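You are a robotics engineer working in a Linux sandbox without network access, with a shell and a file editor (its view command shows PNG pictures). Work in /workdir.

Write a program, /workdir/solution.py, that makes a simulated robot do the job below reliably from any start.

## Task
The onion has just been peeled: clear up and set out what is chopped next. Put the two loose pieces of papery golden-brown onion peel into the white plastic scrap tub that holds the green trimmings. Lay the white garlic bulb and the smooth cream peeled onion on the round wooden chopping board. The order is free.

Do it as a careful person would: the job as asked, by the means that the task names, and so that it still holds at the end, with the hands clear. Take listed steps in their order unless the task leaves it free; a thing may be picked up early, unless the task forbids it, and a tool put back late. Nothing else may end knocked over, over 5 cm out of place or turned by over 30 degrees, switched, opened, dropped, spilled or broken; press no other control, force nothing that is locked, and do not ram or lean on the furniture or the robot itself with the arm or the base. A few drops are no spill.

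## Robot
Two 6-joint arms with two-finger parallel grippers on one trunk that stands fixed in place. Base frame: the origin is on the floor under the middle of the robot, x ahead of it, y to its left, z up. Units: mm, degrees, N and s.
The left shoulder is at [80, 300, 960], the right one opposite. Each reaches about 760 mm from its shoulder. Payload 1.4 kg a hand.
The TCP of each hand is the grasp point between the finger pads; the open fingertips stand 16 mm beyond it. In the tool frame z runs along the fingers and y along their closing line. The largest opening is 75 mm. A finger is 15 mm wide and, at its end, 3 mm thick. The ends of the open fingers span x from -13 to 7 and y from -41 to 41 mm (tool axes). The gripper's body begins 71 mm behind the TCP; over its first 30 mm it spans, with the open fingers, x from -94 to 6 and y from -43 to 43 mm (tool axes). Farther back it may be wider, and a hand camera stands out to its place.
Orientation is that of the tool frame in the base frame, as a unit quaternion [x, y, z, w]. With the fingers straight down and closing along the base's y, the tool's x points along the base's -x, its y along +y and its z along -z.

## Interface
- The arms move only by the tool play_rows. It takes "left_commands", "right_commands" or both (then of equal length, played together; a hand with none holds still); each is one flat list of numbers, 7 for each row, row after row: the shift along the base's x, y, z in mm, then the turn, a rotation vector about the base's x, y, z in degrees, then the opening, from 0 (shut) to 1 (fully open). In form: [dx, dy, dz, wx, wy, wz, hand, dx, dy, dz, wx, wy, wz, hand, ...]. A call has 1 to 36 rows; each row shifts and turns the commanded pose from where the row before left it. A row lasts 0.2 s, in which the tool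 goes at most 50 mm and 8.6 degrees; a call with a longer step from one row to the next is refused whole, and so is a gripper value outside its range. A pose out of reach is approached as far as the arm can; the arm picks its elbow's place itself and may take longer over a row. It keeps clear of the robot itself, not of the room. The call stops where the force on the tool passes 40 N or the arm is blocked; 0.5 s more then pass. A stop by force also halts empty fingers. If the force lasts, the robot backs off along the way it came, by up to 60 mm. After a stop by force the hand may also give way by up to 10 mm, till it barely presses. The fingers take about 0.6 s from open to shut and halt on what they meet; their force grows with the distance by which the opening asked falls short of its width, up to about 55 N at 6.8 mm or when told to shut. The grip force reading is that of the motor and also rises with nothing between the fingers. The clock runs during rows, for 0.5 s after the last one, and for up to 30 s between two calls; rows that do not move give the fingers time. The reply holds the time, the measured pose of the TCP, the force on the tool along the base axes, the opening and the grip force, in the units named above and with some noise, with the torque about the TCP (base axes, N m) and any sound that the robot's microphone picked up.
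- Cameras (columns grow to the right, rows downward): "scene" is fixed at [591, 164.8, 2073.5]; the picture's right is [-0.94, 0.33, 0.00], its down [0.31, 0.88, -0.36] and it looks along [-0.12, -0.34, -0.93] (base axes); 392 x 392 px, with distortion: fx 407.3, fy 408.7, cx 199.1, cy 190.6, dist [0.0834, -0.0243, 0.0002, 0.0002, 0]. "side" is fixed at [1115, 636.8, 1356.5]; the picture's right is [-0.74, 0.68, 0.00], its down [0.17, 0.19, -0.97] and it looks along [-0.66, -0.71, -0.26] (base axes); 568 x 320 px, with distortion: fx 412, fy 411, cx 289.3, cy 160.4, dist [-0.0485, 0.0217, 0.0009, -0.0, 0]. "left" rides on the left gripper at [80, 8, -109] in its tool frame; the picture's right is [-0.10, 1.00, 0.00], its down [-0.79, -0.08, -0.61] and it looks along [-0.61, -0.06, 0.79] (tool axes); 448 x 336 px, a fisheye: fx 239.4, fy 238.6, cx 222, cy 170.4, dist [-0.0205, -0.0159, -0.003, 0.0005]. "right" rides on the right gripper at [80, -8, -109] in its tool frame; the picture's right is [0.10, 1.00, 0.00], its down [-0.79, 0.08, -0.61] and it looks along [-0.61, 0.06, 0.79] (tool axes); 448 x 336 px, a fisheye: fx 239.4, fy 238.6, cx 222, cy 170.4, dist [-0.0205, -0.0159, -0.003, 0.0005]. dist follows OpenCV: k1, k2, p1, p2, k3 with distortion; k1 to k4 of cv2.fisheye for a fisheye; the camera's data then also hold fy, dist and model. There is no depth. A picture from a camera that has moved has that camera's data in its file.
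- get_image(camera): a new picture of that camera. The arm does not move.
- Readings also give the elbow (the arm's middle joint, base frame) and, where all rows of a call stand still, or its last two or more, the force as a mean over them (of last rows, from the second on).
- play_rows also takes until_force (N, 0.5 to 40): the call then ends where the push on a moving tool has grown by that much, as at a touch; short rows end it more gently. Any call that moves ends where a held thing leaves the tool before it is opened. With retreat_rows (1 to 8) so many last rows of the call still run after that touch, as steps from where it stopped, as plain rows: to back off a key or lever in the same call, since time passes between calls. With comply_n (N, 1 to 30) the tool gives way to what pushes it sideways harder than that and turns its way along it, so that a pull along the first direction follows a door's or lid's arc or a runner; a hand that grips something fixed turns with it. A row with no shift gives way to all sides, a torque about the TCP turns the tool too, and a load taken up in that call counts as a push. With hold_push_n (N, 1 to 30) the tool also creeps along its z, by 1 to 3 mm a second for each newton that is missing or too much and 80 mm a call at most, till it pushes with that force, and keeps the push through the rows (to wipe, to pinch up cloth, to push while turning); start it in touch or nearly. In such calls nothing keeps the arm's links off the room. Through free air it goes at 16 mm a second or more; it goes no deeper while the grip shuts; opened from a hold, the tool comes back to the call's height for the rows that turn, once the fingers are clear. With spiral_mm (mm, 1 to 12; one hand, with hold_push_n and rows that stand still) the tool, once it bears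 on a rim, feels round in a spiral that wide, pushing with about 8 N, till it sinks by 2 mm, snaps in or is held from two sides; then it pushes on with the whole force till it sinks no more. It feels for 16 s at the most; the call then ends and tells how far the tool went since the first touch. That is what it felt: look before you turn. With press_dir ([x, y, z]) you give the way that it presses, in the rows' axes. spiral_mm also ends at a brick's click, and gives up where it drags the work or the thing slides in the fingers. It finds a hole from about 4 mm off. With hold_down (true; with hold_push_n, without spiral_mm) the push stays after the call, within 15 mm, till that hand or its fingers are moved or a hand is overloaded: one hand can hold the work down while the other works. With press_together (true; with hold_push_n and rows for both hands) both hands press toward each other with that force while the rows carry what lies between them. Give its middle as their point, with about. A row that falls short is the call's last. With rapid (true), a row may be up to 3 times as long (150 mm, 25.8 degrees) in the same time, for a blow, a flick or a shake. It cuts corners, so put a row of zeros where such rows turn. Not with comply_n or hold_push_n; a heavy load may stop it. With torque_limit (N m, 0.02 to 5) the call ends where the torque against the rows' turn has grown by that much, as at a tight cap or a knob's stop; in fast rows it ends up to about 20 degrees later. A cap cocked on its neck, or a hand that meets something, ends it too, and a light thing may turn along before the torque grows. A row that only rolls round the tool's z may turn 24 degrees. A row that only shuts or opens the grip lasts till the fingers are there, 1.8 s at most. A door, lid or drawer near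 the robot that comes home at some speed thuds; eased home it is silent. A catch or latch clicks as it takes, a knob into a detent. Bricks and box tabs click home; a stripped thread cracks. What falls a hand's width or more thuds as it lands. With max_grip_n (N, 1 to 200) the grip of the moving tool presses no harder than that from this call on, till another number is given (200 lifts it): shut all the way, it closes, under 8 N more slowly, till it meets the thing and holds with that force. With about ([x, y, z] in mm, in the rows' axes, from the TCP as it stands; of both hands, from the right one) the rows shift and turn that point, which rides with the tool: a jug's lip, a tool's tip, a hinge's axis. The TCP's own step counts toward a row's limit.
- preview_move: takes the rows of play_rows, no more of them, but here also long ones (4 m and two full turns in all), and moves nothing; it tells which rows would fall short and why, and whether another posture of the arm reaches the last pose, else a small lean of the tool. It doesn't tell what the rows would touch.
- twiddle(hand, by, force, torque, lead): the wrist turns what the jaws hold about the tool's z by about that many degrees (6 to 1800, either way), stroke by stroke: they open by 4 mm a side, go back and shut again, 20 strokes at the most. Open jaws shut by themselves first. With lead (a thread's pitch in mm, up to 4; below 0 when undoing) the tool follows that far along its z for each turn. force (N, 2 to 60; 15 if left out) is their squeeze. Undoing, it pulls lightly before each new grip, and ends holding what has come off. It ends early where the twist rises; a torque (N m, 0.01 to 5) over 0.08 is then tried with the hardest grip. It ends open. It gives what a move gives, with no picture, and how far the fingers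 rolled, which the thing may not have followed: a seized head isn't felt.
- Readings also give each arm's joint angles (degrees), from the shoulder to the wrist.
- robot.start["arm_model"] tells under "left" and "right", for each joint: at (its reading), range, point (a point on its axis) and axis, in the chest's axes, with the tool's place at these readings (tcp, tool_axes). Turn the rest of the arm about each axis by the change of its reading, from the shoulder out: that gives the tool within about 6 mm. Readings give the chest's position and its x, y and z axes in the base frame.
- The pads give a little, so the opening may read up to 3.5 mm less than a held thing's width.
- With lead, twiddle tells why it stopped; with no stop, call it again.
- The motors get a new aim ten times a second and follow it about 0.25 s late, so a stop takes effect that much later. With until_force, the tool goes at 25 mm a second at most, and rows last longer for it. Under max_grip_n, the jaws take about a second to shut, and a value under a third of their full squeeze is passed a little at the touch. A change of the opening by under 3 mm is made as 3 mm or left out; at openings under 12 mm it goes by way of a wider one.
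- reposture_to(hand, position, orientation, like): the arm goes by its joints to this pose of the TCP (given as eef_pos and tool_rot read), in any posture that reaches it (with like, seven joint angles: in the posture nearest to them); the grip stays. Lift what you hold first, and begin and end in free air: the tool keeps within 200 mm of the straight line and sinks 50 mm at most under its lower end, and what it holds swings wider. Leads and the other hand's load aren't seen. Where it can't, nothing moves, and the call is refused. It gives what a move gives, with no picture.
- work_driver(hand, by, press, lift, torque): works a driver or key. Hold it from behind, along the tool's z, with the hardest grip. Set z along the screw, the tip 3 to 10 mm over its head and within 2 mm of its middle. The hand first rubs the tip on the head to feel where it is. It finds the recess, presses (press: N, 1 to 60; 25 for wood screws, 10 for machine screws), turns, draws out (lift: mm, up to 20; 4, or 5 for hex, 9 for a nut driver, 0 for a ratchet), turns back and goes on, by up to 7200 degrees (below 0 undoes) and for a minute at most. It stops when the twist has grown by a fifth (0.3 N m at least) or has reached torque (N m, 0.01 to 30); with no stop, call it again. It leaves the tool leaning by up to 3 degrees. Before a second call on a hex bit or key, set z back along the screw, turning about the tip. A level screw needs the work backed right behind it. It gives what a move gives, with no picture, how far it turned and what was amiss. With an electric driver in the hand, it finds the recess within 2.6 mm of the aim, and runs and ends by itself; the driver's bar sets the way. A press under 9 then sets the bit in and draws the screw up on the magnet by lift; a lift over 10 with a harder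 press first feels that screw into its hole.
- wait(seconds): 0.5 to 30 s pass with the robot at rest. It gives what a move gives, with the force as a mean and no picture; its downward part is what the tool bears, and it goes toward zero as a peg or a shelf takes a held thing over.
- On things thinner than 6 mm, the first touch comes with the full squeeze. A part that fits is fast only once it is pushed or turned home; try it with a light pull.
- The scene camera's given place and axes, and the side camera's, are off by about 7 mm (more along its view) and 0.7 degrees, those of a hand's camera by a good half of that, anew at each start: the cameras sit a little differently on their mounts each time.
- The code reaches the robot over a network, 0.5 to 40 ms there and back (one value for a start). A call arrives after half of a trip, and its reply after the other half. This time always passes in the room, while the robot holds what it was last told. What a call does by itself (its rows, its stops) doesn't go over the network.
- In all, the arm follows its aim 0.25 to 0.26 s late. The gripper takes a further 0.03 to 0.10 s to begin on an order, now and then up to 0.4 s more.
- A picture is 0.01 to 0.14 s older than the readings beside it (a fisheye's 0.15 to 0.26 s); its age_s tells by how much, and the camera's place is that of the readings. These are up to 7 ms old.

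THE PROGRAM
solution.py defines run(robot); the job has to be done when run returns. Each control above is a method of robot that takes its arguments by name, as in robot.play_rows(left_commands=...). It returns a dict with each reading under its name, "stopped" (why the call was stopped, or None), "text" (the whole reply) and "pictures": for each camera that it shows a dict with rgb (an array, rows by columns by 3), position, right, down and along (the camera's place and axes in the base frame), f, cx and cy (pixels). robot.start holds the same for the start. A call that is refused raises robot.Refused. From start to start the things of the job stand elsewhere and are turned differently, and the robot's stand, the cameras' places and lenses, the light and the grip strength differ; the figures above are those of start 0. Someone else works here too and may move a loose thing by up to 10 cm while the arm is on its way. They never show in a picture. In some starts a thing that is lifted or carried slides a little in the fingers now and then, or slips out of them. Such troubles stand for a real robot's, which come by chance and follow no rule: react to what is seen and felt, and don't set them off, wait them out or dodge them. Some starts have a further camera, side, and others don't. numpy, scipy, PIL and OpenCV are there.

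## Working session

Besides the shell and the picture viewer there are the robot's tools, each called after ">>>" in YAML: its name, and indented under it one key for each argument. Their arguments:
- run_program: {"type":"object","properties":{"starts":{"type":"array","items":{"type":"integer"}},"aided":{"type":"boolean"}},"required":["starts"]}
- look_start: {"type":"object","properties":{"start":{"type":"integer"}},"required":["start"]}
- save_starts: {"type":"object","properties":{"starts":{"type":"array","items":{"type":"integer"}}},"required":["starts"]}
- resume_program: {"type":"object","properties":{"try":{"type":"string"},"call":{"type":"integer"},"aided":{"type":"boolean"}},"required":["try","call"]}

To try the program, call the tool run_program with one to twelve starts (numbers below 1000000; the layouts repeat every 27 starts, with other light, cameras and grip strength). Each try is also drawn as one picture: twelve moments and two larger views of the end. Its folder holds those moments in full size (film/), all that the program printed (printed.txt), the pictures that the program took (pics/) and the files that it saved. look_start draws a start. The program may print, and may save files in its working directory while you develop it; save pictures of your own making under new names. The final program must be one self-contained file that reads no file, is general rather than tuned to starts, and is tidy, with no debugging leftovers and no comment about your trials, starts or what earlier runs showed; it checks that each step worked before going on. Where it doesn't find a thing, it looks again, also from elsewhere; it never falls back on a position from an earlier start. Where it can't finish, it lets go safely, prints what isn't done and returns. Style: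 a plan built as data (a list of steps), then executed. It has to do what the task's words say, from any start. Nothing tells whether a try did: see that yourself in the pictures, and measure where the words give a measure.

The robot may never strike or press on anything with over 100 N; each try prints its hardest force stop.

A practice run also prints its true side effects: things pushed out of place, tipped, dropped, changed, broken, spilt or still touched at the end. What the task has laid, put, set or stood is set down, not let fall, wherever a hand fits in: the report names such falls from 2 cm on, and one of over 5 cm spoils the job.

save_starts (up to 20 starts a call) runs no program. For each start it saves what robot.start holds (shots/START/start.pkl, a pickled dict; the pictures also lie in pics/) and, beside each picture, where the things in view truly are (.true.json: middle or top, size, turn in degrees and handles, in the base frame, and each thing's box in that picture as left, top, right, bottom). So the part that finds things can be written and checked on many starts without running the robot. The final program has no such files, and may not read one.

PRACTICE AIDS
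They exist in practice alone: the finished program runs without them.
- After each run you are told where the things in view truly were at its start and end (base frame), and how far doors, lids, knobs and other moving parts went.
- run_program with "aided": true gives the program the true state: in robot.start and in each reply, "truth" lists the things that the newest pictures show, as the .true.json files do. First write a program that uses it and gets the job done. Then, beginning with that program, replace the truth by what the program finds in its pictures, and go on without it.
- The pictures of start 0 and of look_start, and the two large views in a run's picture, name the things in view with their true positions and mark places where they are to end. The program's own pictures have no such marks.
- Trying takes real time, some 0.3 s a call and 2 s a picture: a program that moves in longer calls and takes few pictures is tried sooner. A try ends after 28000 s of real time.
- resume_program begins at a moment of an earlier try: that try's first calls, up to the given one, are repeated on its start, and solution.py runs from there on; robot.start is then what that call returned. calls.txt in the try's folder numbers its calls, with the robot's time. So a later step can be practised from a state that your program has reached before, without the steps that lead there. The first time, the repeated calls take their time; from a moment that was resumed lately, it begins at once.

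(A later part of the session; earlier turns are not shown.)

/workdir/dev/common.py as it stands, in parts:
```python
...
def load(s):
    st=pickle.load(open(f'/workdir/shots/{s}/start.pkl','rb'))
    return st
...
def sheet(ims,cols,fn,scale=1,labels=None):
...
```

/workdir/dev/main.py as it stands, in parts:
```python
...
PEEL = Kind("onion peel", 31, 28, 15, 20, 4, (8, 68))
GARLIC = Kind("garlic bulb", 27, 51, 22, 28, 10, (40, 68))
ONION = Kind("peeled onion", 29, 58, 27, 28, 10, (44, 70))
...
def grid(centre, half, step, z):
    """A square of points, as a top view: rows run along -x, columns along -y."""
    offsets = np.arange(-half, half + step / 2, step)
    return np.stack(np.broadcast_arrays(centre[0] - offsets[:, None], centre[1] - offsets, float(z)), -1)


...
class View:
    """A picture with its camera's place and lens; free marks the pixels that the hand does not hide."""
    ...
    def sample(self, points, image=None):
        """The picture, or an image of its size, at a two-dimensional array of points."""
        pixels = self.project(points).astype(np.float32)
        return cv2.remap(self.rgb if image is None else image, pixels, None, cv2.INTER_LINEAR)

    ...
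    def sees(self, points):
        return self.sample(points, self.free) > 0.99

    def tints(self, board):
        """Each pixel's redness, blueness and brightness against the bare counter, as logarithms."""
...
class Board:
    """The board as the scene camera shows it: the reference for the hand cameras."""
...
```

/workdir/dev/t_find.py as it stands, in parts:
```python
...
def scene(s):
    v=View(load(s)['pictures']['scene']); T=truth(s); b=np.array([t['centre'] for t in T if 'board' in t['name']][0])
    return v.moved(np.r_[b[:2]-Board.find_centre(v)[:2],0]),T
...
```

>>> run_program:
  starts: [0,4]
  aided: true

```text
start 0: the program ran to its end; ended at 379 s after 232 calls; force stops 0; side effects: none; picture: runs/006_start0/film.png
truly, at the start (base frame, mm): onion peel middle [453.0, -6.0, 950.0], turned 140.0 degrees; scrap tub middle [439.0, -497.0, 952.0], turned -108.0 degrees; onion peel middle [570.0, -79.0, 951.0], turned -90.0 degrees; garlic bulb middle [370.0, 210.0, 936.0], turned -90.0 degrees; round chopping board middle [586.0, 50.0, 925.0], turned -155.0 degrees; peeled onion middle [462.0, -232.0, 936.0], turned -89.0 degrees; silicone spatula middle [425.0, 350.0, 916.0], turned 70.0 degrees; green onion trimming middle [423.0, -491.0, 916.0], turned -13.0 degrees; green onion trimming middle [434.0, -475.0, 916.0], turned -28.0 degrees; green onion trimming middle [429.0, -516.0, 916.0], turned -23.0 degrees; green onion trimming middle [466.0, -500.0, 916.0], turned -98.0 degrees; salt shaker middle [550.0, 435.0, 954.0], turned -90.0 degrees; dishwasher power button middle [342.0, 160.0, 771.0], slid to -0.0 (shut 0.0, open 2.0); dishwasher program dial middle [333.0, 100.0, 777.0], turned to 0.0 degrees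 (shut 0.0, open 240.0); hob front left knob middle [490.0, 565.0, 930.0], turned to 0.0 degrees (shut 0.0, open 160.0); green onion trimming middle [410.0, -144.0, 912.0], turned -55.0 degrees
truly, at the end (base frame, mm): onion peel middle [453.0, -6.0, 950.0], turned 140.0 degrees; scrap tub middle [439.0, -497.0, 952.0], turned -108.0 degrees; onion peel middle [437.0, -489.0, 928.0], turned -177.0 degrees; garlic bulb middle [437.0, 96.0, 966.0], turned -120.0 degrees; round chopping board middle [586.0, 50.0, 925.0], turned -155.0 degrees; peeled onion middle [540.0, -67.0, 966.0], turned -73.0 degrees; silicone spatula middle [425.0, 350.0, 916.0], turned 70.0 degrees; green onion trimming middle [429.0, -516.0, 916.0], turned -23.0 degrees; salt shaker middle [550.0, 435.0, 954.0], turned -90.0 degrees; green onion trimming middle [410.0, -144.0, 912.0], turned -55.0 degrees; dishwasher start button middle [342.0, -180.0, 771.0], slid to -0.0 (shut 0.0, open 2.0); dishwasher program dial middle [333.0, 100.0, 777.0], turned to 0.0 degrees (shut 0.0, open 240.0)
truly, parts that move: dishwasher power button slides from 0 (shut) to 2 (open) mm: -0 at the start, -0 to -0 on the way, -0 at the end; dishwasher program dial turns from 0 (shut) to 240 (open) degrees: 0 at the start, 0 to 0 on the way, 0 at the end; hob front left knob turns from 0 (shut) to 160 (open) degrees: 0 at the start, 0 to 0 on the way, 0 at the end; dishwasher start button slides from 0 (shut) to 2 (open) mm: -0 at the start, -0 to -0 on the way, -0 at the end; hob back left knob turns from 0 (shut) to 160 (open) degrees: 0 at the start, 0 to 0 on the way, 0 at the end
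right shift [17.9  0.2 -0.3] twist [-0.8  1.4  3.6] mount [-0.9  1.3  1. ]
[188 t312]   locate  0.47 d [-0.3  1.9  0.1] [-1.2 -0.1 -0.2]
[188 t312]  ball onion [ 481.6 -230.   910. ] h0 s0.96 ERR [0. 0.]
[188 t312]  grasp right [ 477.7 -230.6  938.     9.4   32. ] 75.0 cost 1.6
[191 t316]   settle [ 455.7 -234.3  973.6    9.4   32. ] off [ 1.1 -0.8  0.6  0.3  1.2] F [-3.8 -1.4 -2.4]
[194 t320]   settle [ 477.7 -230.6  938.     9.4   32. ] off [ 0.1 -0.4  0.3  0.3  1.1] F [-1.3 -0.1  1.6]
[195 t322]   opening 0 -> 56.4 grip 8.5
[196 t323]   opening 0 -> 56.4 grip 8.6
[199 t328]   locate  0.49 d [ 1.7 -4.2 -2.3] [-0.4  0.1 -0.1]
[204 t334]   settle [557.  -69.7 968.6  24.9  33.1] off [-0.7  0.4 -1.8  0.2  0.8] F [-5.9 -3.4 -2.6]
[205 t336]   opening 64 -> 64.5 grip 0.0
[206 t337]   opening 75 -> 74.9 grip 0.1
[209 t344] STOCK board [605.7  52.1 940. ] tub [ 455.7 -491.9  995. ]  ERR [-3.  3.] | onion [561.7 -67.9 940. ] h0 s0.91 ERR [ 2. -3.] | bulb [393.7 211.1 910. ] h0 s0.86 ERR [ 4. -1.] | peel [473.1  -5.5 940. ] h130 s0.11 ERR [ 0.5 -1.6] -10 (tilt 36) |
[209 t344] employ left shift [17.4 -2.9  2.3] twist [ 4.  -1.6 -1.8] mount [-6.   2.3  1.9]
[211 t348]   locate  0.58 d [ 3.7  6.9 -0.7] [-0.7 -0.1 -0.6]
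[211 t348]  ball bulb [387.7 212.1 910. ] h0 s0.85 ERR [-2. -0.]
[211 t348]  grasp left [383.7 211.9 938.    3.   24. ] 75.0 cost 1.4
[211 t348] employ left shift [21.   1.9  2.2] twist [ 3.4 -2.  -2.5] mount [-6.6  2.3  1.8]
[214 t352]   locate  0.35 d [-1. -2.  3.] [0.4 0.5 0.2]
[214 t352]  ball bulb [388.7 212.1 910. ] h0 s0.64 ERR [-1. -0.]
[214 t352]  grasp left [384.7 211.9 938.    3.   24. ] 75.0 cost 1.4
[216 t355]   settle [367.6 211.  976.4   3.   24. ] off [ 0.1  0.7 -0.3  0.2  0.4] F [0.4 0.  2. ]
[218 t357]   settle [384.7 211.9 938.    3.   24. ] off [ 0.5  0.  -0.2  0.2  0.6] F [-0.2 -0.1  2. ]
[219 t360]   opening 0 -> 54.1 grip 13.4
[220 t361]   opening 0 -> 54.1 grip 12.9
[223 t366]   locate  0.48 d [-0.8 -0.9 -2.4] [ 0.2 -0.4  0.4]
[227 t370]   settle [452.1  98.9 968.2 -27.2  24.4] off [-0.4  1.  -0.9  0.1  0.1] F [-0.5  1.   1.2]
[228 t372]   opening 62 -> 61.9 grip 0.1
[229 t373]   opening 75 -> 74.9 grip 0.0
[232 t379] STOCK board [605.8  52.  940. ] tub [ 455.8 -492.   995. ]  ERR [-3.  3.] | onion [561.8 -68.  940. ] h0 s0.91 ERR [ 2. -3.] | bulb [458.8  98.  940. ] h0 s0.99 ERR [2. 0.] | peel [473.1  -5.5 940. ] h130 s0.11 ERR [ 0.4 -1.5] -10 (tilt 36) |
not done: onion peel 2 in the tub



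END t 379 calls 232 pics 71 cpu 54

start 4: the program ran to its end; ended at 1069 s after 653 calls; force stops 0; side effects: trimming was pushed out of place; picture: runs/006_start4/film.png
truly, at the start (base frame, mm): onion peel middle [473.0, 227.0, 950.0], turned 38.0 degrees; scrap tub middle [435.0, -259.0, 952.0], turned -86.0 degrees; onion peel middle [588.0, 167.0, 951.0], turned 57.0 degrees; garlic bulb middle [420.0, 460.0, 936.0], turned -90.0 degrees; round chopping board middle [636.0, 300.0, 925.0], turned -155.0 degrees; peeled onion middle [512.0, 18.0, 936.0], turned -89.0 degrees; dishwasher program dial middle [383.0, 350.0, 777.0], turned to 0.0 degrees (shut 0.0, open 240.0); green onion trimming middle [433.0, -280.0, 916.0], turned -1.0 degrees; green onion trimming middle [418.0, -259.0, 916.0], turned 9.0 degrees; dishwasher power button middle [392.0, 410.0, 771.0], slid to -0.0 (shut 0.0, open 2.0); green onion trimming middle [422.0, -241.0, 916.0], turned -6.0 degrees; green onion trimming middle [462.0, -252.0, 916.0], turned -76.0 degrees; green onion trimming middle [460.0, 106.0, 912.0], turned -55.0 degrees; dishwasher start button middle [392.0, 70.0, 771.0], slid to -0.0 (shut 0.0, open 2.0); silicone spatula middle [475.0, 600.0, 916.0], turned 70.0 degrees; left peninsula cupboard door middle [431.0, -208.0, 511.0], turned to 0.0 degrees (shut 0.0, open 108.0)
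truly, at the end (base frame, mm): onion peel middle [454.0, 62.0, 920.0], turned 44.0 degrees; scrap tub middle [471.0, -252.0, 952.0], turned -105.0 degrees; onion peel middle [417.0, -31.0, 920.0], turned 74.0 degrees; garlic bulb middle [521.0, 303.0, 966.0], turned -113.0 degrees; round chopping board middle [653.0, 317.0, 925.0], turned -155.0 degrees; peeled onion middle [555.0, 212.0, 966.0], turned -40.0 degrees; green onion trimming middle [460.0, -271.0, 916.0], turned -20.0 degrees; green onion trimming middle [452.0, -246.0, 916.0], turned -10.0 degrees; green onion trimming middle [461.0, -231.0, 916.0], turned -25.0 degrees; green onion trimming middle [496.0, -254.0, 916.0], turned -95.0 degrees; silicone spatula middle [475.0, 600.0, 916.0], turned 70.0 degrees; green onion trimming middle [416.0, 50.0, 912.0], turned -71.0 degrees
truly, parts that move: dishwasher program dial turns from 0 (shut) to 240 (open) degrees: 0 at the start, 0 to 0 on the way, 0 at the end; dishwasher power button slides from 0 (shut) to 2 (open) mm: -0 at the start, -0 to -0 on the way, -0 at the end; dishwasher start button slides from 0 (shut) to 2 (open) mm: -0 at the start, -0 to -0 on the way, -0 at the end; left peninsula cupboard door turns from 0 (shut) to 108 (open) degrees: 0 at the start, 0 to 0 on the way, 0 at the end; kitchen scale tare button slides from 0 (shut) to 2 (open) mm: -0 at the start, -0 to -0 on the way, -0 at the end; hob front left knob turns from 0 (shut) to 160 (open) degrees: 0 at the start, 0 to 0 on the way, 0 at the end
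 910. ] h0 s0.88 ERR [9. 1.]
[602 t989]  grasp left [498.8  -2.  938.  -22.5  28. ] 75.0 cost 1.5
[605 t993]   settle [480.6   5.5 975.1 -22.5  28. ] off [ 0.1 -0.6 -0.5  0.   0.8] F [-5.6  3.8 -2.6]
[609 t997]   settle [498.8  -2.  938.  -22.5  28. ] off [ 1.2 -0.4 -0.4 -0.1  0.5] F [-6.5  3.4 -2.7]
[610 t1000]   opening 0 -> 59.0 grip 7.9
[611 t1001]   opening 0 -> 59.0 grip 7.5
[614 t1006]   locate  0.35 d [-3.8 -2.3  1.9] [-0.6  0.2  0.1]
[619 t1012]   settle [550.6 203.2 965.3 -11.2  28.4] off [ 0.2 -0.2 -1.6  0.   0.6] F [-7.5  0.9 -0.6]
[620 t1013]   opening 67 -> 67.1 grip 0.0
[621 t1014]   opening 75 -> 74.9 grip 0.0
[625 t1023] STOCK board [644.6 307.5 940. ] tub [ 468.6 -256.5  995. ]  ERR [6. 5.] | onion [553.6 202.5 940. ] h0 s0.80 ERR [7. 0.] | bulb [416.6 449.5 910. ] h0 s0.88 ERR [ 5. -1.] | peel [451.2  50.8 910. ] h0 s0.00 ERR [ 5.6 -1.7] -44 (tilt 36) | peel [413.7 -39.6 910. ] h0 s0.00 ERR [5.1 0.9] -74 (tilt 31) |
[626 t1027] employ left shift [-6.8 -8.4 -2.6] twist [-2.   0.8  2.5] mount [-2.7 -1.3  8.1]
[628 t1030]   locate  0.69 d [-1.2 -5.7  2.4] [-0.3 -0.3  0.8]
[628 t1030]  ball bulb [405.6 447.5 910. ] h0 s0.66 ERR [-6. -3.]
[628 t1030]  grasp left [401.8 446.3 938.   17.1  20. ] 75.0 cost 0.4
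[629 t1033] employ left shift [ -8.1 -13.2   0.1] twist [-2.4  0.6  3.3] mount [-3.  -1.4  8.3]
[632 t1035]   locate  0.63 d [ 0.5 -0.9 -0.9] [-0.3 -0.1 -0.5]
[632 t1035]  ball bulb [408.6 451.5 910. ] h0 s0.54 ERR [-3.  1.]
[632 t1035]  grasp left [404.8 450.3 938.   17.5  20. ] 75.0 cost 0.4
[635 t1039]   settle [391.1 446.  977.5  17.5  20. ] off [ 0.8  0.6  0.3 -0.7  0.6] F [-4.7 -1.9 -2.3]
[638 t1043]   settle [404.8 450.3 938.   17.5  20. ] off [ 0.8  0.6  0.8 -0.7  0.6] F [-1.1  1.1  1.6]
[639 t1045]   opening 0 -> 53.8 grip 14.6
[640 t1046]   opening 0 -> 53.8 grip 14.3
[643 t1053]   locate  0.48 d [-0.6  4.9  0.1] [ 0.5 -0.   0.1]
[647 t1058]   settle [505.6 292.6 967.7  -1.   20.5] off [ 1.2 -0.1 -0.8 -0.5  1. ] F [-4.9  0.4  0.7]
[648 t1059]   opening 62 -> 61.6 grip 0.0
[649 t1061]   opening 75 -> 74.6 grip 0.1
[653 t1069] STOCK board [644.7 307.4 940. ] tub [ 470.7 -256.6  995. ]  ERR [8. 5.] | onion [553.7 202.4 940. ] h0 s0.81 ERR [7. 0.] | bulb [517.7 292.4 940. ] h0 s0.69 ERR [ 5. -1.] | peel [451.4  50.7 910. ] h0 s0.00 ERR [ 5.7 -1.7] -44 (tilt 36) | peel [414.  -39.6 910. ] h0 s0.00 ERR [5.3 1. ] -74 (tilt 31) |
not done: onion peel 1 in the tub
not done: onion peel 2 in the tub



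END t 1069 calls 653 pics 182 cpu 135
```

```bash
cd /workdir; grep -v 'locate\|employ' runs/006_start0/printed.txt | cut -c1-230 | head -70
```

```text
[3 t4] STOCK board [605.6  52.  940. ] tub [ 455.6 -490.   995. ]  ERR [-3.  5.] | onion [ 481.6 -227.   910. ] h0 s1.00 ERR [0. 3.] | bulb [393.6 211.  910. ] h0 s0.87 ERR [ 4. -1.] |
[11 t20]  peels peel [585.6 -79.  940. ] h90 s0.12 ERR [-4. -2.] 0 (tilt 0) | peel [470.1  -2.5 940. ] h120 s0.08 ERR [-2.5  1.5] -20 (tilt 36) |
[11 t20]  grasp right [584.3 -82.8 960.   70.8  44. ] 75.0 cost 5.1
[21 t42]  peels peel [588.6 -82.  940. ] h80 s0.27 ERR [-1. -5.] -10 (tilt 0) |
[21 t42]  grasp right [586.9 -85.6 960.   64.4  40. ] 75.0 cost 3.5
[23 t44]   settle [ 575.2 -109.9  992.2   64.4   40. ] off [ 1.4 -0.8  2.2  0.1  0.3] F [-3.8 -1.2 -1.9]
[28 t50]   settle [586.9 -85.6 960.   64.4  40. ] off [ 1.3  0.6 -2.4  0.3  0.8] F [6.7 1.1 3. ]
[29 t54]   opening 0 -> 40.3 grip 7.5
[30 t55]   opening 0 -> 40.3 grip 7.8
[33 t63]  tub [ 461.6 -504.   995. ] 0.73  ERR [ 3. -9.]
[35 t66]   settle [ 454.5 -500.4 1033.   -26.9   20. ] off [-1.4  2.8  1.7  0.7 -0.1] F [-3.8  2.7 -1.1]
[36 t66]  tub [ 458.6 -503.   995. ] 0.69  ERR [ 0. -8.]
[37 t67]   settle [ 451.5 -499.4 1033.   -26.9   20. ] off [ 1.3  1.8 -0.2  0.7 -0.1] F [ 2.8 -0.6  2.7]
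[40 t70]   settle [ 453.3 -500.3  991.   -26.9   20. ] off [ 0.7 -0.1  2.   0.3 -0.7] F [ 0.1  1.6 -2. ]
[42 t73]   settle [ 455.  -501.2  949.   -26.9   20. ] off [-0.4 -0.2 -0.2  0.4 -1. ] F [ 4.5 -1.8  0.5]
[43 t75]   opening 48 -> 48.4 grip 0.1
[44 t76]   opening 52 -> 52.3 grip 0.0
[46 t80]   opening 75 -> 74.9 grip 0.1
[48 t83] STOCK board [605.6  52.  940. ] tub [ 455.6 -492.   995. ]  ERR [-3.  3.] | onion [ 481.6 -227.   910. ] h0 s1.00 ERR [0. 3.] | bulb [393.6 211.  910. ] h0 s0.85 ERR [ 4. -1.] | peel [470.1  -2.5 940. ] h120 s0.08 ERR [-2
[54 t93]  peels peel [471.6  -4.  940. ] h120 s0.11 ERR [-1. -0.] -20 (tilt 36) |
[54 t93]  grasp right [472.4  -7.9 960.  101.7  40. ] 75.0 cost 5.0
   ! 58 None ['right hand out of reach, approached as far as the arm can: row 3 (row 3: joint 4 at its end (1 is at the shoulder); short by 14.0 mm and 1.0 degrees)'] F 8
[61 t102]  peels peel [471.6  -5.5 940. ] h130 s0.12 ERR [-1.  -1.5] -10 (tilt 36) |
[61 t102]  grasp right [467.8  -4.2 960.  -18.4  40. ] 75.0 cost 7.6
[68 t113]  peels
onion peel: the onion peel is no longer where it was
[69 t115]   opening 75 -> 74.9 grip 0.0
[70 t116]   opening 85 -> 74.9 grip 0.0
[72 t120]   opening 75 -> 74.9 grip 0.2
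[74 t125] STOCK board [605.6  52.  940. ] tub [ 455.6 -492.   995. ]  ERR [-3.  3.] | onion [ 481.6 -227.   910. ] h0 s1.00 ERR [0. 3.] | bulb [393.6 211.  910. ] h0 s0.88 ERR [ 4. -1.] | peel [471.6  -5.5 940. ] h130 s0.12 ERR [-
[80 t135]  peels peel [473.1  -5.5 940. ] h130 s0.09 ERR [ 0.5 -1.5] -10 (tilt 36) |
[80 t135]  grasp right [469.3  -4.2 960.  -18.5  36. ] 75.0 cost 7.3
[87 t145]  peels
onion peel: the onion peel is no longer where it was
[88 t146]   opening 75 -> 74.9 grip 0.1
[89 t147]   opening 85 -> 74.9 grip 0.0
   ! 90 None ['right hand out of reach, approached as far as the arm can: row 10 (row 10: joint 4 at its end (1 is at the shoulder); short by 10.0 mm and 0.0 degrees)'] F 3
[91 t151]   opening 75 -> 74.9 grip 0.1
[93 t156] STOCK board [605.6  52.  940. ] tub [ 455.6 -492.   995. ]  ERR [-3.  3.] | onion [ 481.6 -227.   910. ] h0 s1.00 ERR [0. 3.] | bulb [393.6 211.  910. ] h0 s0.87 ERR [ 4. -1.] | peel [473.1  -5.5 940. ] h130 s0.09 ERR [ 
[99 t166]  peels peel [473.1  -5.5 940. ] h130 s0.10 ERR [ 0.5 -1.5] -10 (tilt 36) |
[99 t166]  grasp right [469.3  -4.2 960.  -18.5  36. ] 75.0 cost 7.3
[106 t176]  peels
onion peel: the onion peel is no longer where it was
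[107 t178]   opening 75 -> 74.9 grip 0.0
[108 t179]   opening 85 -> 74.9 grip 0.0
[110 t182]   opening 75 -> 74.9 grip 0.0
[112 t188] STOCK board [605.6  52.1 940. ] tub [ 455.6 -491.9  995. ]  ERR [-3.  3.] | onion [ 481.6 -226.9  910. ] h0 s1.00 ERR [0. 3.] | bulb [393.6 211.1 910. ] h0 s0.87 ERR [ 4. -1.] | peel [473.1  -5.5 940. ] h130 s0.10 ERR [
[118 t198]  peels peel [471.6  -4.  940. ] h120 s0.09 ERR [-1. -0.] -20 (tilt 36) |
[118 t198]  grasp right [472.4  -7.9 960.  101.7  40. ] 75.0 cost 5.0
[125 t207]  peels peel [473.1  -5.5 940. ] h130 s0.10 ERR [ 0.5 -1.5] -10 (tilt 36) |
[125 t207]  grasp right [469.3  -4.2 960.  -18.5  40. ] 75.0 cost 7.6
[132 t219]  peels
onion peel: the onion peel is no longer where it was
[133 t220]   opening 75 -> 74.9 grip 0.0
[134 t221]   opening 85 -> 74.9 grip 0.0
[136 t225]   opening 75 -> 74.9 grip 0.0
[138 t230] STOCK board [605.6  52.  940. ] tub [ 455.6 -492.   995. ]  ERR [-3.  3.] | onion [ 481.6 -227.   910. ] h0 s1.00 ERR [0. 3.] | bulb [393.6 212.  910. ] h0 s0.88 ERR [4. 0.] | peel [473.1  -5.5 940. ] h130 s0.10 ERR [ 0
[144 t240]  peels peel [473.1  -5.5 940. ] h130 s0.10 ERR [ 0.5 -1.5] -10 (tilt 36) |
[144 t240]  grasp right [469.3  -4.2 960.  -18.5  36. ] 75.0 cost 7.3
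[151 t250]  peels
onion peel: the onion peel is no longer where it was
[152 t252]   opening 75 -> 74.9 grip 0.1
[153 t253]   opening 85 -> 74.9 grip 0.1
[155 t256]   opening 75 -> 74.9 grip 0.0
[157 t262] STOCK board [605.6  52.  940. ] tub [ 455.6 -492.   995. ]  ERR [-3.  3.] | onion [ 481.6 -227.   910. ] h0 s1.00 ERR [0. 3.] | bulb [393.6 211.  910. ] h0 s0.87 ERR [ 4. -1.] | peel [473.1  -5.5 940. ] h130 s0.10 ERR [
[163 t272]  peels peel [471.6  -4.  940. ] h120 s0.10 ERR [-1. -0.] -20 (tilt 36) |
[163 t272]  grasp right [472.4  -7.9 960.  101.7  40. ] 75.0 cost 5.0
[170 t281]  peels peel [473.1  -5.5 940. ] h130 s0.11 ERR [ 0.5 -1.5] -10 (tilt 36) |
[170 t281]  grasp right [469.3  -4.2 960.  -18.5  40. ] 75.0 cost 7.6
[177 t292]  peels
```

```bash
cd /workdir; grep -v 'employ' runs/006_start4/printed.txt | cut -c1-250 | head -120
```

```text
[3 t6] STOCK board [628.  289.6 940. ] tub [ 434.  -266.4  995. ]  ERR [7. 3.] | onion [508.    9.6 910. ] h0 s1.00 ERR [4. 2.] | bulb [416.  447.6 910. ] h0 s0.92 ERR [ 4. -2.] |
[5 t11]   locate WIDE 0.58 d [ -8.8 -12.5   1. ] [-2.   0.6  3.1]
[7 t16]   locate  0.57 d [ 2.4  1.1 -1.2] [ 0.2 -0.  -0.2]
[9 t19]   locate  0.59 d [-0.8 -1.6  0.1] [-0.1 -0.  -0.2]
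[11 t21]   locate  0.59 d [-0.6 -0.6  0.2] [-0.1 -0.   0.1]
[11 t21]  peels peel [581.  158.6 940. ] h60 s0.26 ERR [1. 2.] 3 (tilt 0) |
[11 t21]  grasp left [577.9 156.1 960.   38.8  44. ] 75.0 cost 5.7
[14 t26]   locate  0.46 d [ 2.6  3.4 -6.7] [ 0.8 -0.8 -0.7]
   ! 15 None ['left hand out of reach, approached as far as the arm can: row 3 (row 3: joint 4 at its end (1 is at the shoulder); short by 5.0 mm and 0.0 degrees)'] F 6
[16 t28]   locate  0.47 d [ 2.   1.9 -1.2] [-0.  -0.2  0.2]
[18 t30]   locate  0.39 d [-1.9 -1.6  0.8] [ 0.1  0.2 -0.2]
[18 t30]  peels peel [582.5 155.6 940. ] h220 s0.22 ERR [ 2.5 -1. ] -17 (tilt 0) |
[18 t30]  grasp left [579.  153.8 960.   26.6  40. ] 75.0 cost 2.8
[22 t35]   settle [554.8 141.7 992.2  26.6  40. ] off [-0.1  0.4 -0.8 -0.1  0.5] F [-0.5 -0.6  0.5]
[24 t37]   settle [579.  153.8 960.   26.6  40. ] off [-1.4 -1.1  0.8  0.2  0.7] F [-1.7  0.2  1.1]
[25 t42]   opening 0 -> 15.3 grip 13.1
[26 t43]   opening 0 -> 15.1 grip 5.8
[29 t50]   locate  FAILED
[33 t55]   settle [420.   14.6 931.7  -8.2  41.6] off [-1.3  1.4  1.3  0.2  0.7] F [-3.5  0.9  2.8]
[34 t56]   opening 23 -> 23.1 grip 0.0
[35 t58]   opening 75 -> 74.9 grip 0.1
[38 t65] STOCK board [628.1 289.6 940. ] tub [ 432.1 -266.4  995. ]  ERR [5. 3.] | onion [508.1   9.6 910. ] h0 s0.99 ERR [4. 2.] | bulb [416.1 447.6 910. ] h0 s0.90 ERR [ 4. -2.] |
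[40 t70]   locate  0.63 d [-2.1 -0.2  5.2] [-0.7  0.8  0.8]
[42 t72]   locate  0.64 d [-1.1 -2.3  0.2] [-0.2 -0.  -0.3]
[44 t74]   locate  0.68 d [-0.5 -0.5 -0. ] [-0.1  0.  -0.1]
[44 t74]  peels
[46 t78]   locate  0.91 d [ 2.5  6.4 -2.3] [ 0.1  0.1 -0.2]
[48 t80]   locate  0.89 d [-0.9 -2.4  0.2] [-0.2 -0.  -0.4]
[50 t82]   locate  0.84 d [-0.7 -0.6  0.3] [-0.1 -0.   0. ]
[50 t82]  peels
[52 t85]   locate  0.71 d [ 0.2 -4.7  1.8] [ 0.2 -0.1  0.7]
[54 t88]   locate  0.63 d [-0.6 -0.8  0.6] [-0.1 -0.   0. ]
[56 t90]   locate  0.81 d [-0.1 -0.5 -0.3] [-0.2 -0.1 -0. ]
[56 t90]  peels
[58 t94]   locate  0.89 d [ 0.7  9.  -2.2] [ 0.1  0.2 -0.5]
[60 t96]   locate  0.93 d [-0.4 -2.6 -0.2] [-0.2 -0.  -0.4]
[62 t98]   locate  0.96 d [-0.4 -0.8  0.1] [-0.1 -0.  -0. ]
[62 t98]  peels
[64 t104]   locate  0.94 d [ 4.   3.6 -1.1] [ 1.  -0.6  0.8]
[66 t106]   locate  0.97 d [-1.6 -1.8  0.7] [ 0.  -0.1 -0. ]
[68 t108]   locate  0.69 d [-1.  -1.   0.6] [-0.2 -0.   0. ]
[68 t108]  peels peel [500.6  13.6 910. ] h50 s0.25 ERR [81.5  1. ] 47 (tilt 37) | peel [505.1 123.1 910. ] h170 s0.21 ERR [ 40.  -93.5] -48 (tilt 36) | peel [622.1  79.6 910. ] h170 s0.16 ERR [ 157. -137.] -48 (tilt 36) | peel [448.1  33.1 910. ] h1
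[68 t108]  grasp right [501.5 121.4 930.   25.6  44. ] 75.0 cost 54.0
[71 t120]   locate WIDE 0.70 d [-1.8 -1.6  5. ] [ 1.4 -2.3  1.3]
[74 t127]   locate  0.43 d [ 1.   1.  -4.7] [-0.   0.4  0.3]
[76 t129]   locate  0.39 d [-0.5  1.1  1.7] [-0.   0.1  0.2]
[78 t130]   locate  FAILED
[78 t130]  peels peel [494.6 102.1 910. ] h330 s0.24 ERR [75.5 89.5] -33 (tilt 37) |
[78 t130]  grasp right [492.3  98.9 930.   54.8  40. ] 75.0 cost 49.1
[81 t134]   locate  FAILED
[83 t136]   locate  0.40 d [ 0.5 -1.4  0.3] [ 0.2 -0.5 -0.3]
[85 t138]   locate  FAILED
[85 t138]  peels peel [494.6 129.1 910. ] h130 s0.21 ERR [ 29.5 -87.5] -88 (tilt 36) |
[85 t138]  grasp right [492.1 126.  930.   50.6  44. ] 75.0 cost 61.9
[88 t141]   locate  FAILED
[90 t142]   locate  0.38 d [-0.7  0.3  0.5] [-0.2  0.1  0.1]
[92 t144]   locate  FAILED
[92 t144]  peels peel [494.6 103.6 910. ] h330 s0.23 ERR [  29.5 -113. ] -68 (tilt 36) |
[92 t144]  grasp right [492.3 100.4 930.   54.9  40. ] 75.0 cost 49.7
[94 t146]   settle [476.8  78.3 962.2  54.9  40. ] off [-0.5 -0.   1.3 -0.3  0.3] F [-6.2 -4.6 -1.7]
[99 t152]   settle [492.3 100.4 930.   54.9  40. ] off [-1.3 -1.5 -0.3  0.1 -1.7] F [-4.6 -4.3 -0.5]
[100 t158]   opening 0 -> 0.0 grip 14.2
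[101 t159]   opening 0 -> 0.0 grip 14.1
onion peel: the fingers missed the onion peel
[102 t160]   opening 75 -> 74.9 grip 0.0
[103 t162]   opening 50 -> 50.2 grip 0.2
   ! 104 None ["right hand out of reach, approached as far as the arm can: row 2 (row 2: the arm can't take that pose from this posture; short by 5.0 mm and 1.0 degrees)"] F 3
[105 t164]   opening 75 -> 74.9 grip 0.0
[107 t170] STOCK board [628.1 290.  940. ] tub [ 438.1 -284.   995. ]  ERR [6. 4.] | onion [505.1 -15.  910. ] h0 s0.95 ERR [2. 2.] | bulb [416.1 449.  910. ] h0 s0.91 ERR [ 4. -1.] |
[110 t178]   locate  0.60 d [-1.4 -0.6  1.6] [-0.2 -0.1  0.4]
[112 t180]   locate  0.66 d [-0.8 -2.3  0. ] [-0.2 -0.  -0.2]
[114 t182]   locate  0.73 d [-0.6 -0.7  1.1] [-0.1 -0.2  0.1]
[114 t182]  peels
[117 t188]   locate  0.82 d [ 2.1  6.5 -3. ] [ 0.1  0.4 -0.4]
[119 t190]   locate  0.86 d [-0.9 -2.   0.1] [-0.2 -0.1 -0.4]
[121 t192]   locate  0.86 d [-0.5 -0.8  0.4] [-0.1  0.1  0. ]
[121 t192]  peels
[124 t198]   locate  0.71 d [ 0.1 -4.4  1.7] [ 0.2 -0.1  0.8]
[126 t200]   locate  0.69 d [-0.7 -0.6  0.5] [-0.1 -0.1  0. ]
[128 t202]   locate  0.73 d [-0.  -0.7 -0.4] [-0.2 -0.   0. ]
[128 t202]  peels peel [464.1 206.5 940. ] h60 s0.08 ERR [ -1.  -11.5] 22 (tilt 36) |
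[128 t202]  grasp left [461.7 203.3 960.   53.   32. ] 75.0 cost 2.8
[132 t211]   locate  0.61 d [ 2.1  1.2 -5.4] [ 1.5 -0.9  0. ]
[134 t213]   locate  0.59 d [1.4 3.  0.1] [ 0.1 -0.   0.2]
[136 t214]   locate  0.51 d [-0.8 -2.  -0.2] [-0.   0.  -0.2]
[136 t214]  peels peel [467.1 214.  940. ] h30 s0.10 ERR [ 2. -4.] -8 (tilt 36) |
[136 t214]  grasp left [463.4 212.3 960.   24.1  20. ] 75.0 cost 0.8
[139 t219]   locate  0.51 d [-1.  -0.8  2.5] [-0.6  0.3  0.1]
[141 t221]   locate  0.58 d [ 1.   2.3 -0.1] [0.  0.  0.2]
[143 t222]   locate  0.51 d [-0.3 -1.9  0.5] [ 0.  -0.1 -0.1]
[143 t222]  peels peel [467.1 215.5 940. ] h30 s0.11 ERR [ 2.  -2.5] -8 (tilt 36) |
[143 t222]  grasp left [463.4 213.8 960.   24.3  20. ] 75.0 cost 0.8
[145 t225]   settle [450.3 207.9 999.5  24.3  20. ] off [-1.2  0.8  1.6  0.4  0.5] F [-2.9  0.8 -1.5]
[149 t230]   settle [463.4 213.8 960.   24.3  20. ] off [0.1 0.1 0.2 0.2 0.9] F [-0.7  0.1  2.1]
[150 t234]   opening 0 -> 35.1 grip 7.3
[151 t235]   opening 0 -> 35.1 grip 7.0
[154 t240]   locate  0.64 d [ 1.8  5.2 -1.9] [0.3 0.2 0.1]
[158 t245]   settle [448.   56.1 929.   -1.9  20.8] off [-0.   0.1 -0.9  0.4  0.2] F [-4.7  3.2 -1.3]
[159 t247]   opening 43 -> 42.9 grip 0.1
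[160 t248]   opening 75 -> 74.9 grip 0.0
[164 t257] STOCK board [628.1 290.  940. ] tub [ 438.1 -284.   995. ]  ERR [6. 4.] | onion [506.1 -15.  910. ] h0 s0.95 ERR [3. 2.] | bulb [416.1 448.  910. ] h0 s0.93 ERR [ 4. -2.] |
[167 t264]   locate  0.63 d [-2.4 -1.5  1.7] [-0.6  0.2  0. ]
[169 t267]   locate  0.67 d [-0.8 -2.2  0. ] [-0.2 -0.  -0.3]
[171 t269]   locate  0.71 d [-0.6 -0.3 -0.1] [-0.1 -0.   0. ]
[171 t269]  peels
[174 t275]   locate  0.84 d [ 2.4  6.2 -2.3] [ 0.1  0.2 -0.4]
[176 t277]   locate  0.87 d [-1.1 -2.3  0.3] [-0.2 -0.  -0.4]
[178 t279]   locate  0.84 d [-0.8 -0.6  0.5] [-0.2  0.   0. ]
[178 t279]  peels
[181 t284]   locate  0.70 d [-0.1 -4.4  1.7] [ 0.2 -0.1  0.8]
[183 t287]   locate  0.71 d [-0.3 -0.7  0.2] [-0.1 -0.1 -0. ]
[185 t289]   locate  0.89 d [-0.1 -0.8  0.1] [-0.1 -0.   0. ]
[185 t289]  peels
[188 t295]   locate  0.85 d [ 0.8  8.5 -2.5] [ 0.1  0.2 -0.5]
[190 t297]   locate  0.94 d [-0.6 -2.5 -0. ] [-0.2 -0.1 -0.5]
[192 t300]   locate  0.93 d [-0.3 -0.5 -0.1] [-0.1  0.   0. ]
[192 t300]  peels
[195 t308]   locate  0.96 d [ 3.8  3.3 -0.8] [ 1.1 -0.7  0.8]
[197 t310]   locate  0.95 d [-1.7 -1.4  0.9] [-0.  -0.1 -0.1]
[199 t312]   locate  0.74 d [-0.8 -1.   0.5] [-0.2 -0.   0. ]
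```

View /workdir/runs/006_start4/film.png

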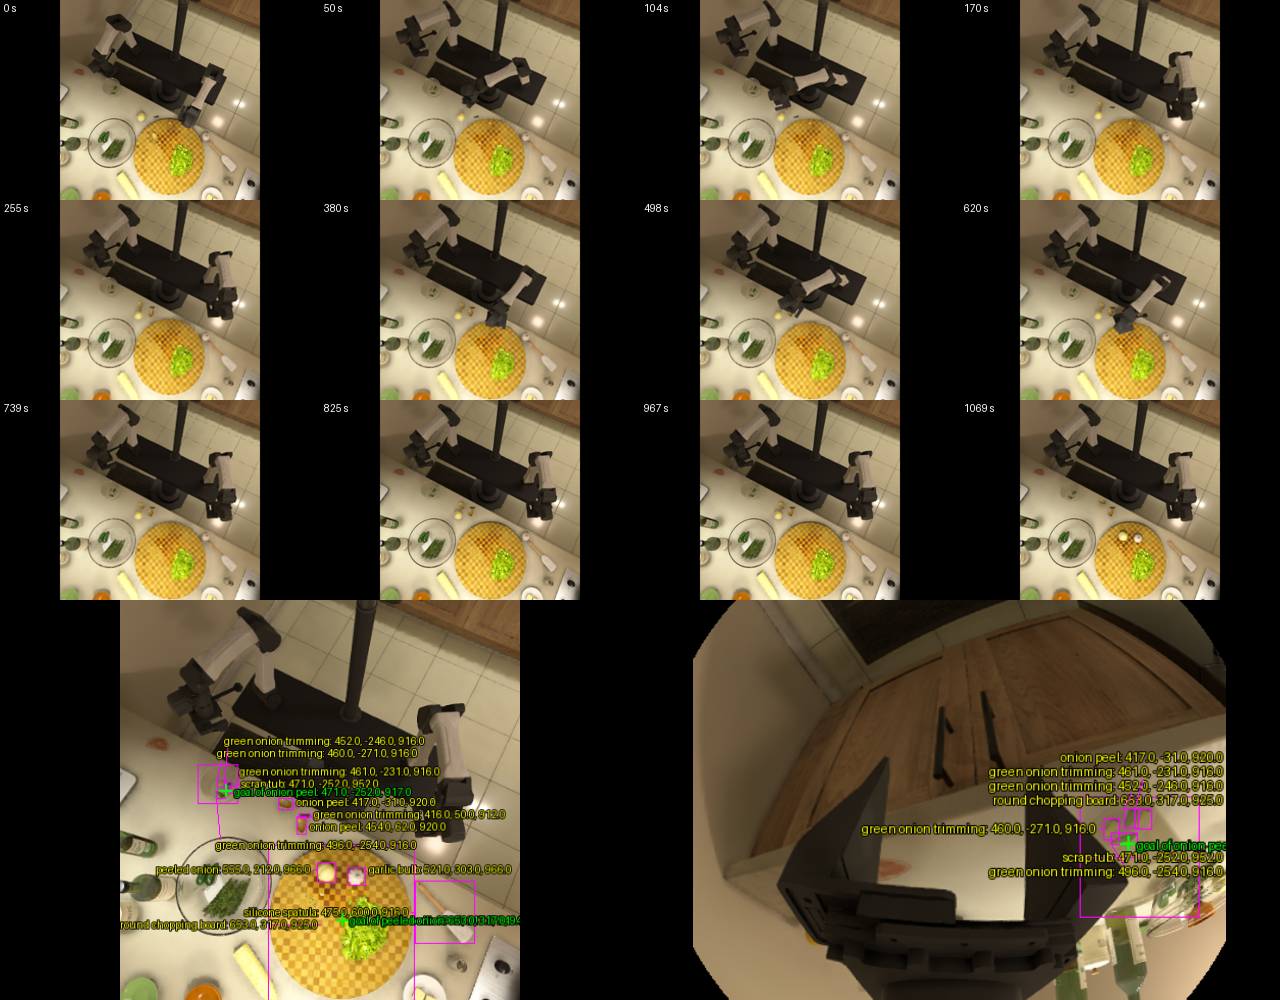

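```bash
cd /workdir/dev; cat > rp.py <<'E'
from common import load,truth,pickle,glob,sheet
from main import *
import sys,time
np.set_printoptions(precision=1,suppress=True,linewidth=220)
KINDS={k.name:k for k in (PEEL,ONION,GARLIC)}
def unpack(x):
    if isinstance(x,dict) and 'view' in x: p,a,b,f=x['view']; return View(p,a,b,f.astype(np.float32))
    if isinstance(x,dict) and 'board' in x: return Board(unpack(x['board']))
    if isinstance(x,str): return KINDS.get(x,x)
    if isinstance(x,(list,tuple)): return [unpack(a) for a in x]
    return x
def log(d): return pickle.load(open(f'/workdir/runs/{d}/log.pkl','rb'))
def u8(a): return np.clip(a,0,255).astype(np.uint8)
E
python3 - <<'E'
from rp import *
L=log('006_start4'); ims=[];lab=[]
for e in L:
    if e[0]=='stock' and e[1] in (38,164,653):
        B=unpack(e[2]); X=grid((470,20),110,0.7,925); im=B.scene.sample(X); t=B.scene.sample(X,B.scene.tints(B.centre))
        ims+=[u8(im),u8(np.dstack([(t[...,0]>0.1)*255,B.scene.sees(X)*80,(t[...,1]<-0.3)*255]))]; lab+=[e[1]]*2
for e in L:
    if e[0]=='find_peels' and e[1] in (68,199):
        V,B,at,half=unpack(e[2]); X=grid((470,20),110,0.7,925); v=V[1]; t=v.sample(X,v.tints(B.centre))
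        ims+=[u8(v.sample(X)),u8(np.dstack([(t[...,0]>0.1)*255,v.sees(X)*80,(t[...,1]<-0.3)*255]))]; lab+=[e[1]]*2
sheet(ims,4,'/tmp/a.png',1,lab)
L=log('006_start0'); ims=[]
for e in L:
    if e[0]=='find_peels' and e[1] in (54,61,68):
        V,B,at,half=unpack(e[2])
        for v in V[:3]: ims.append(u8(v.rgb*(0.6+0.4*v.free[...,None]))[:260])
sheet(ims,3,'/tmp/b.png',1)
E
```

```text
(no output)
```

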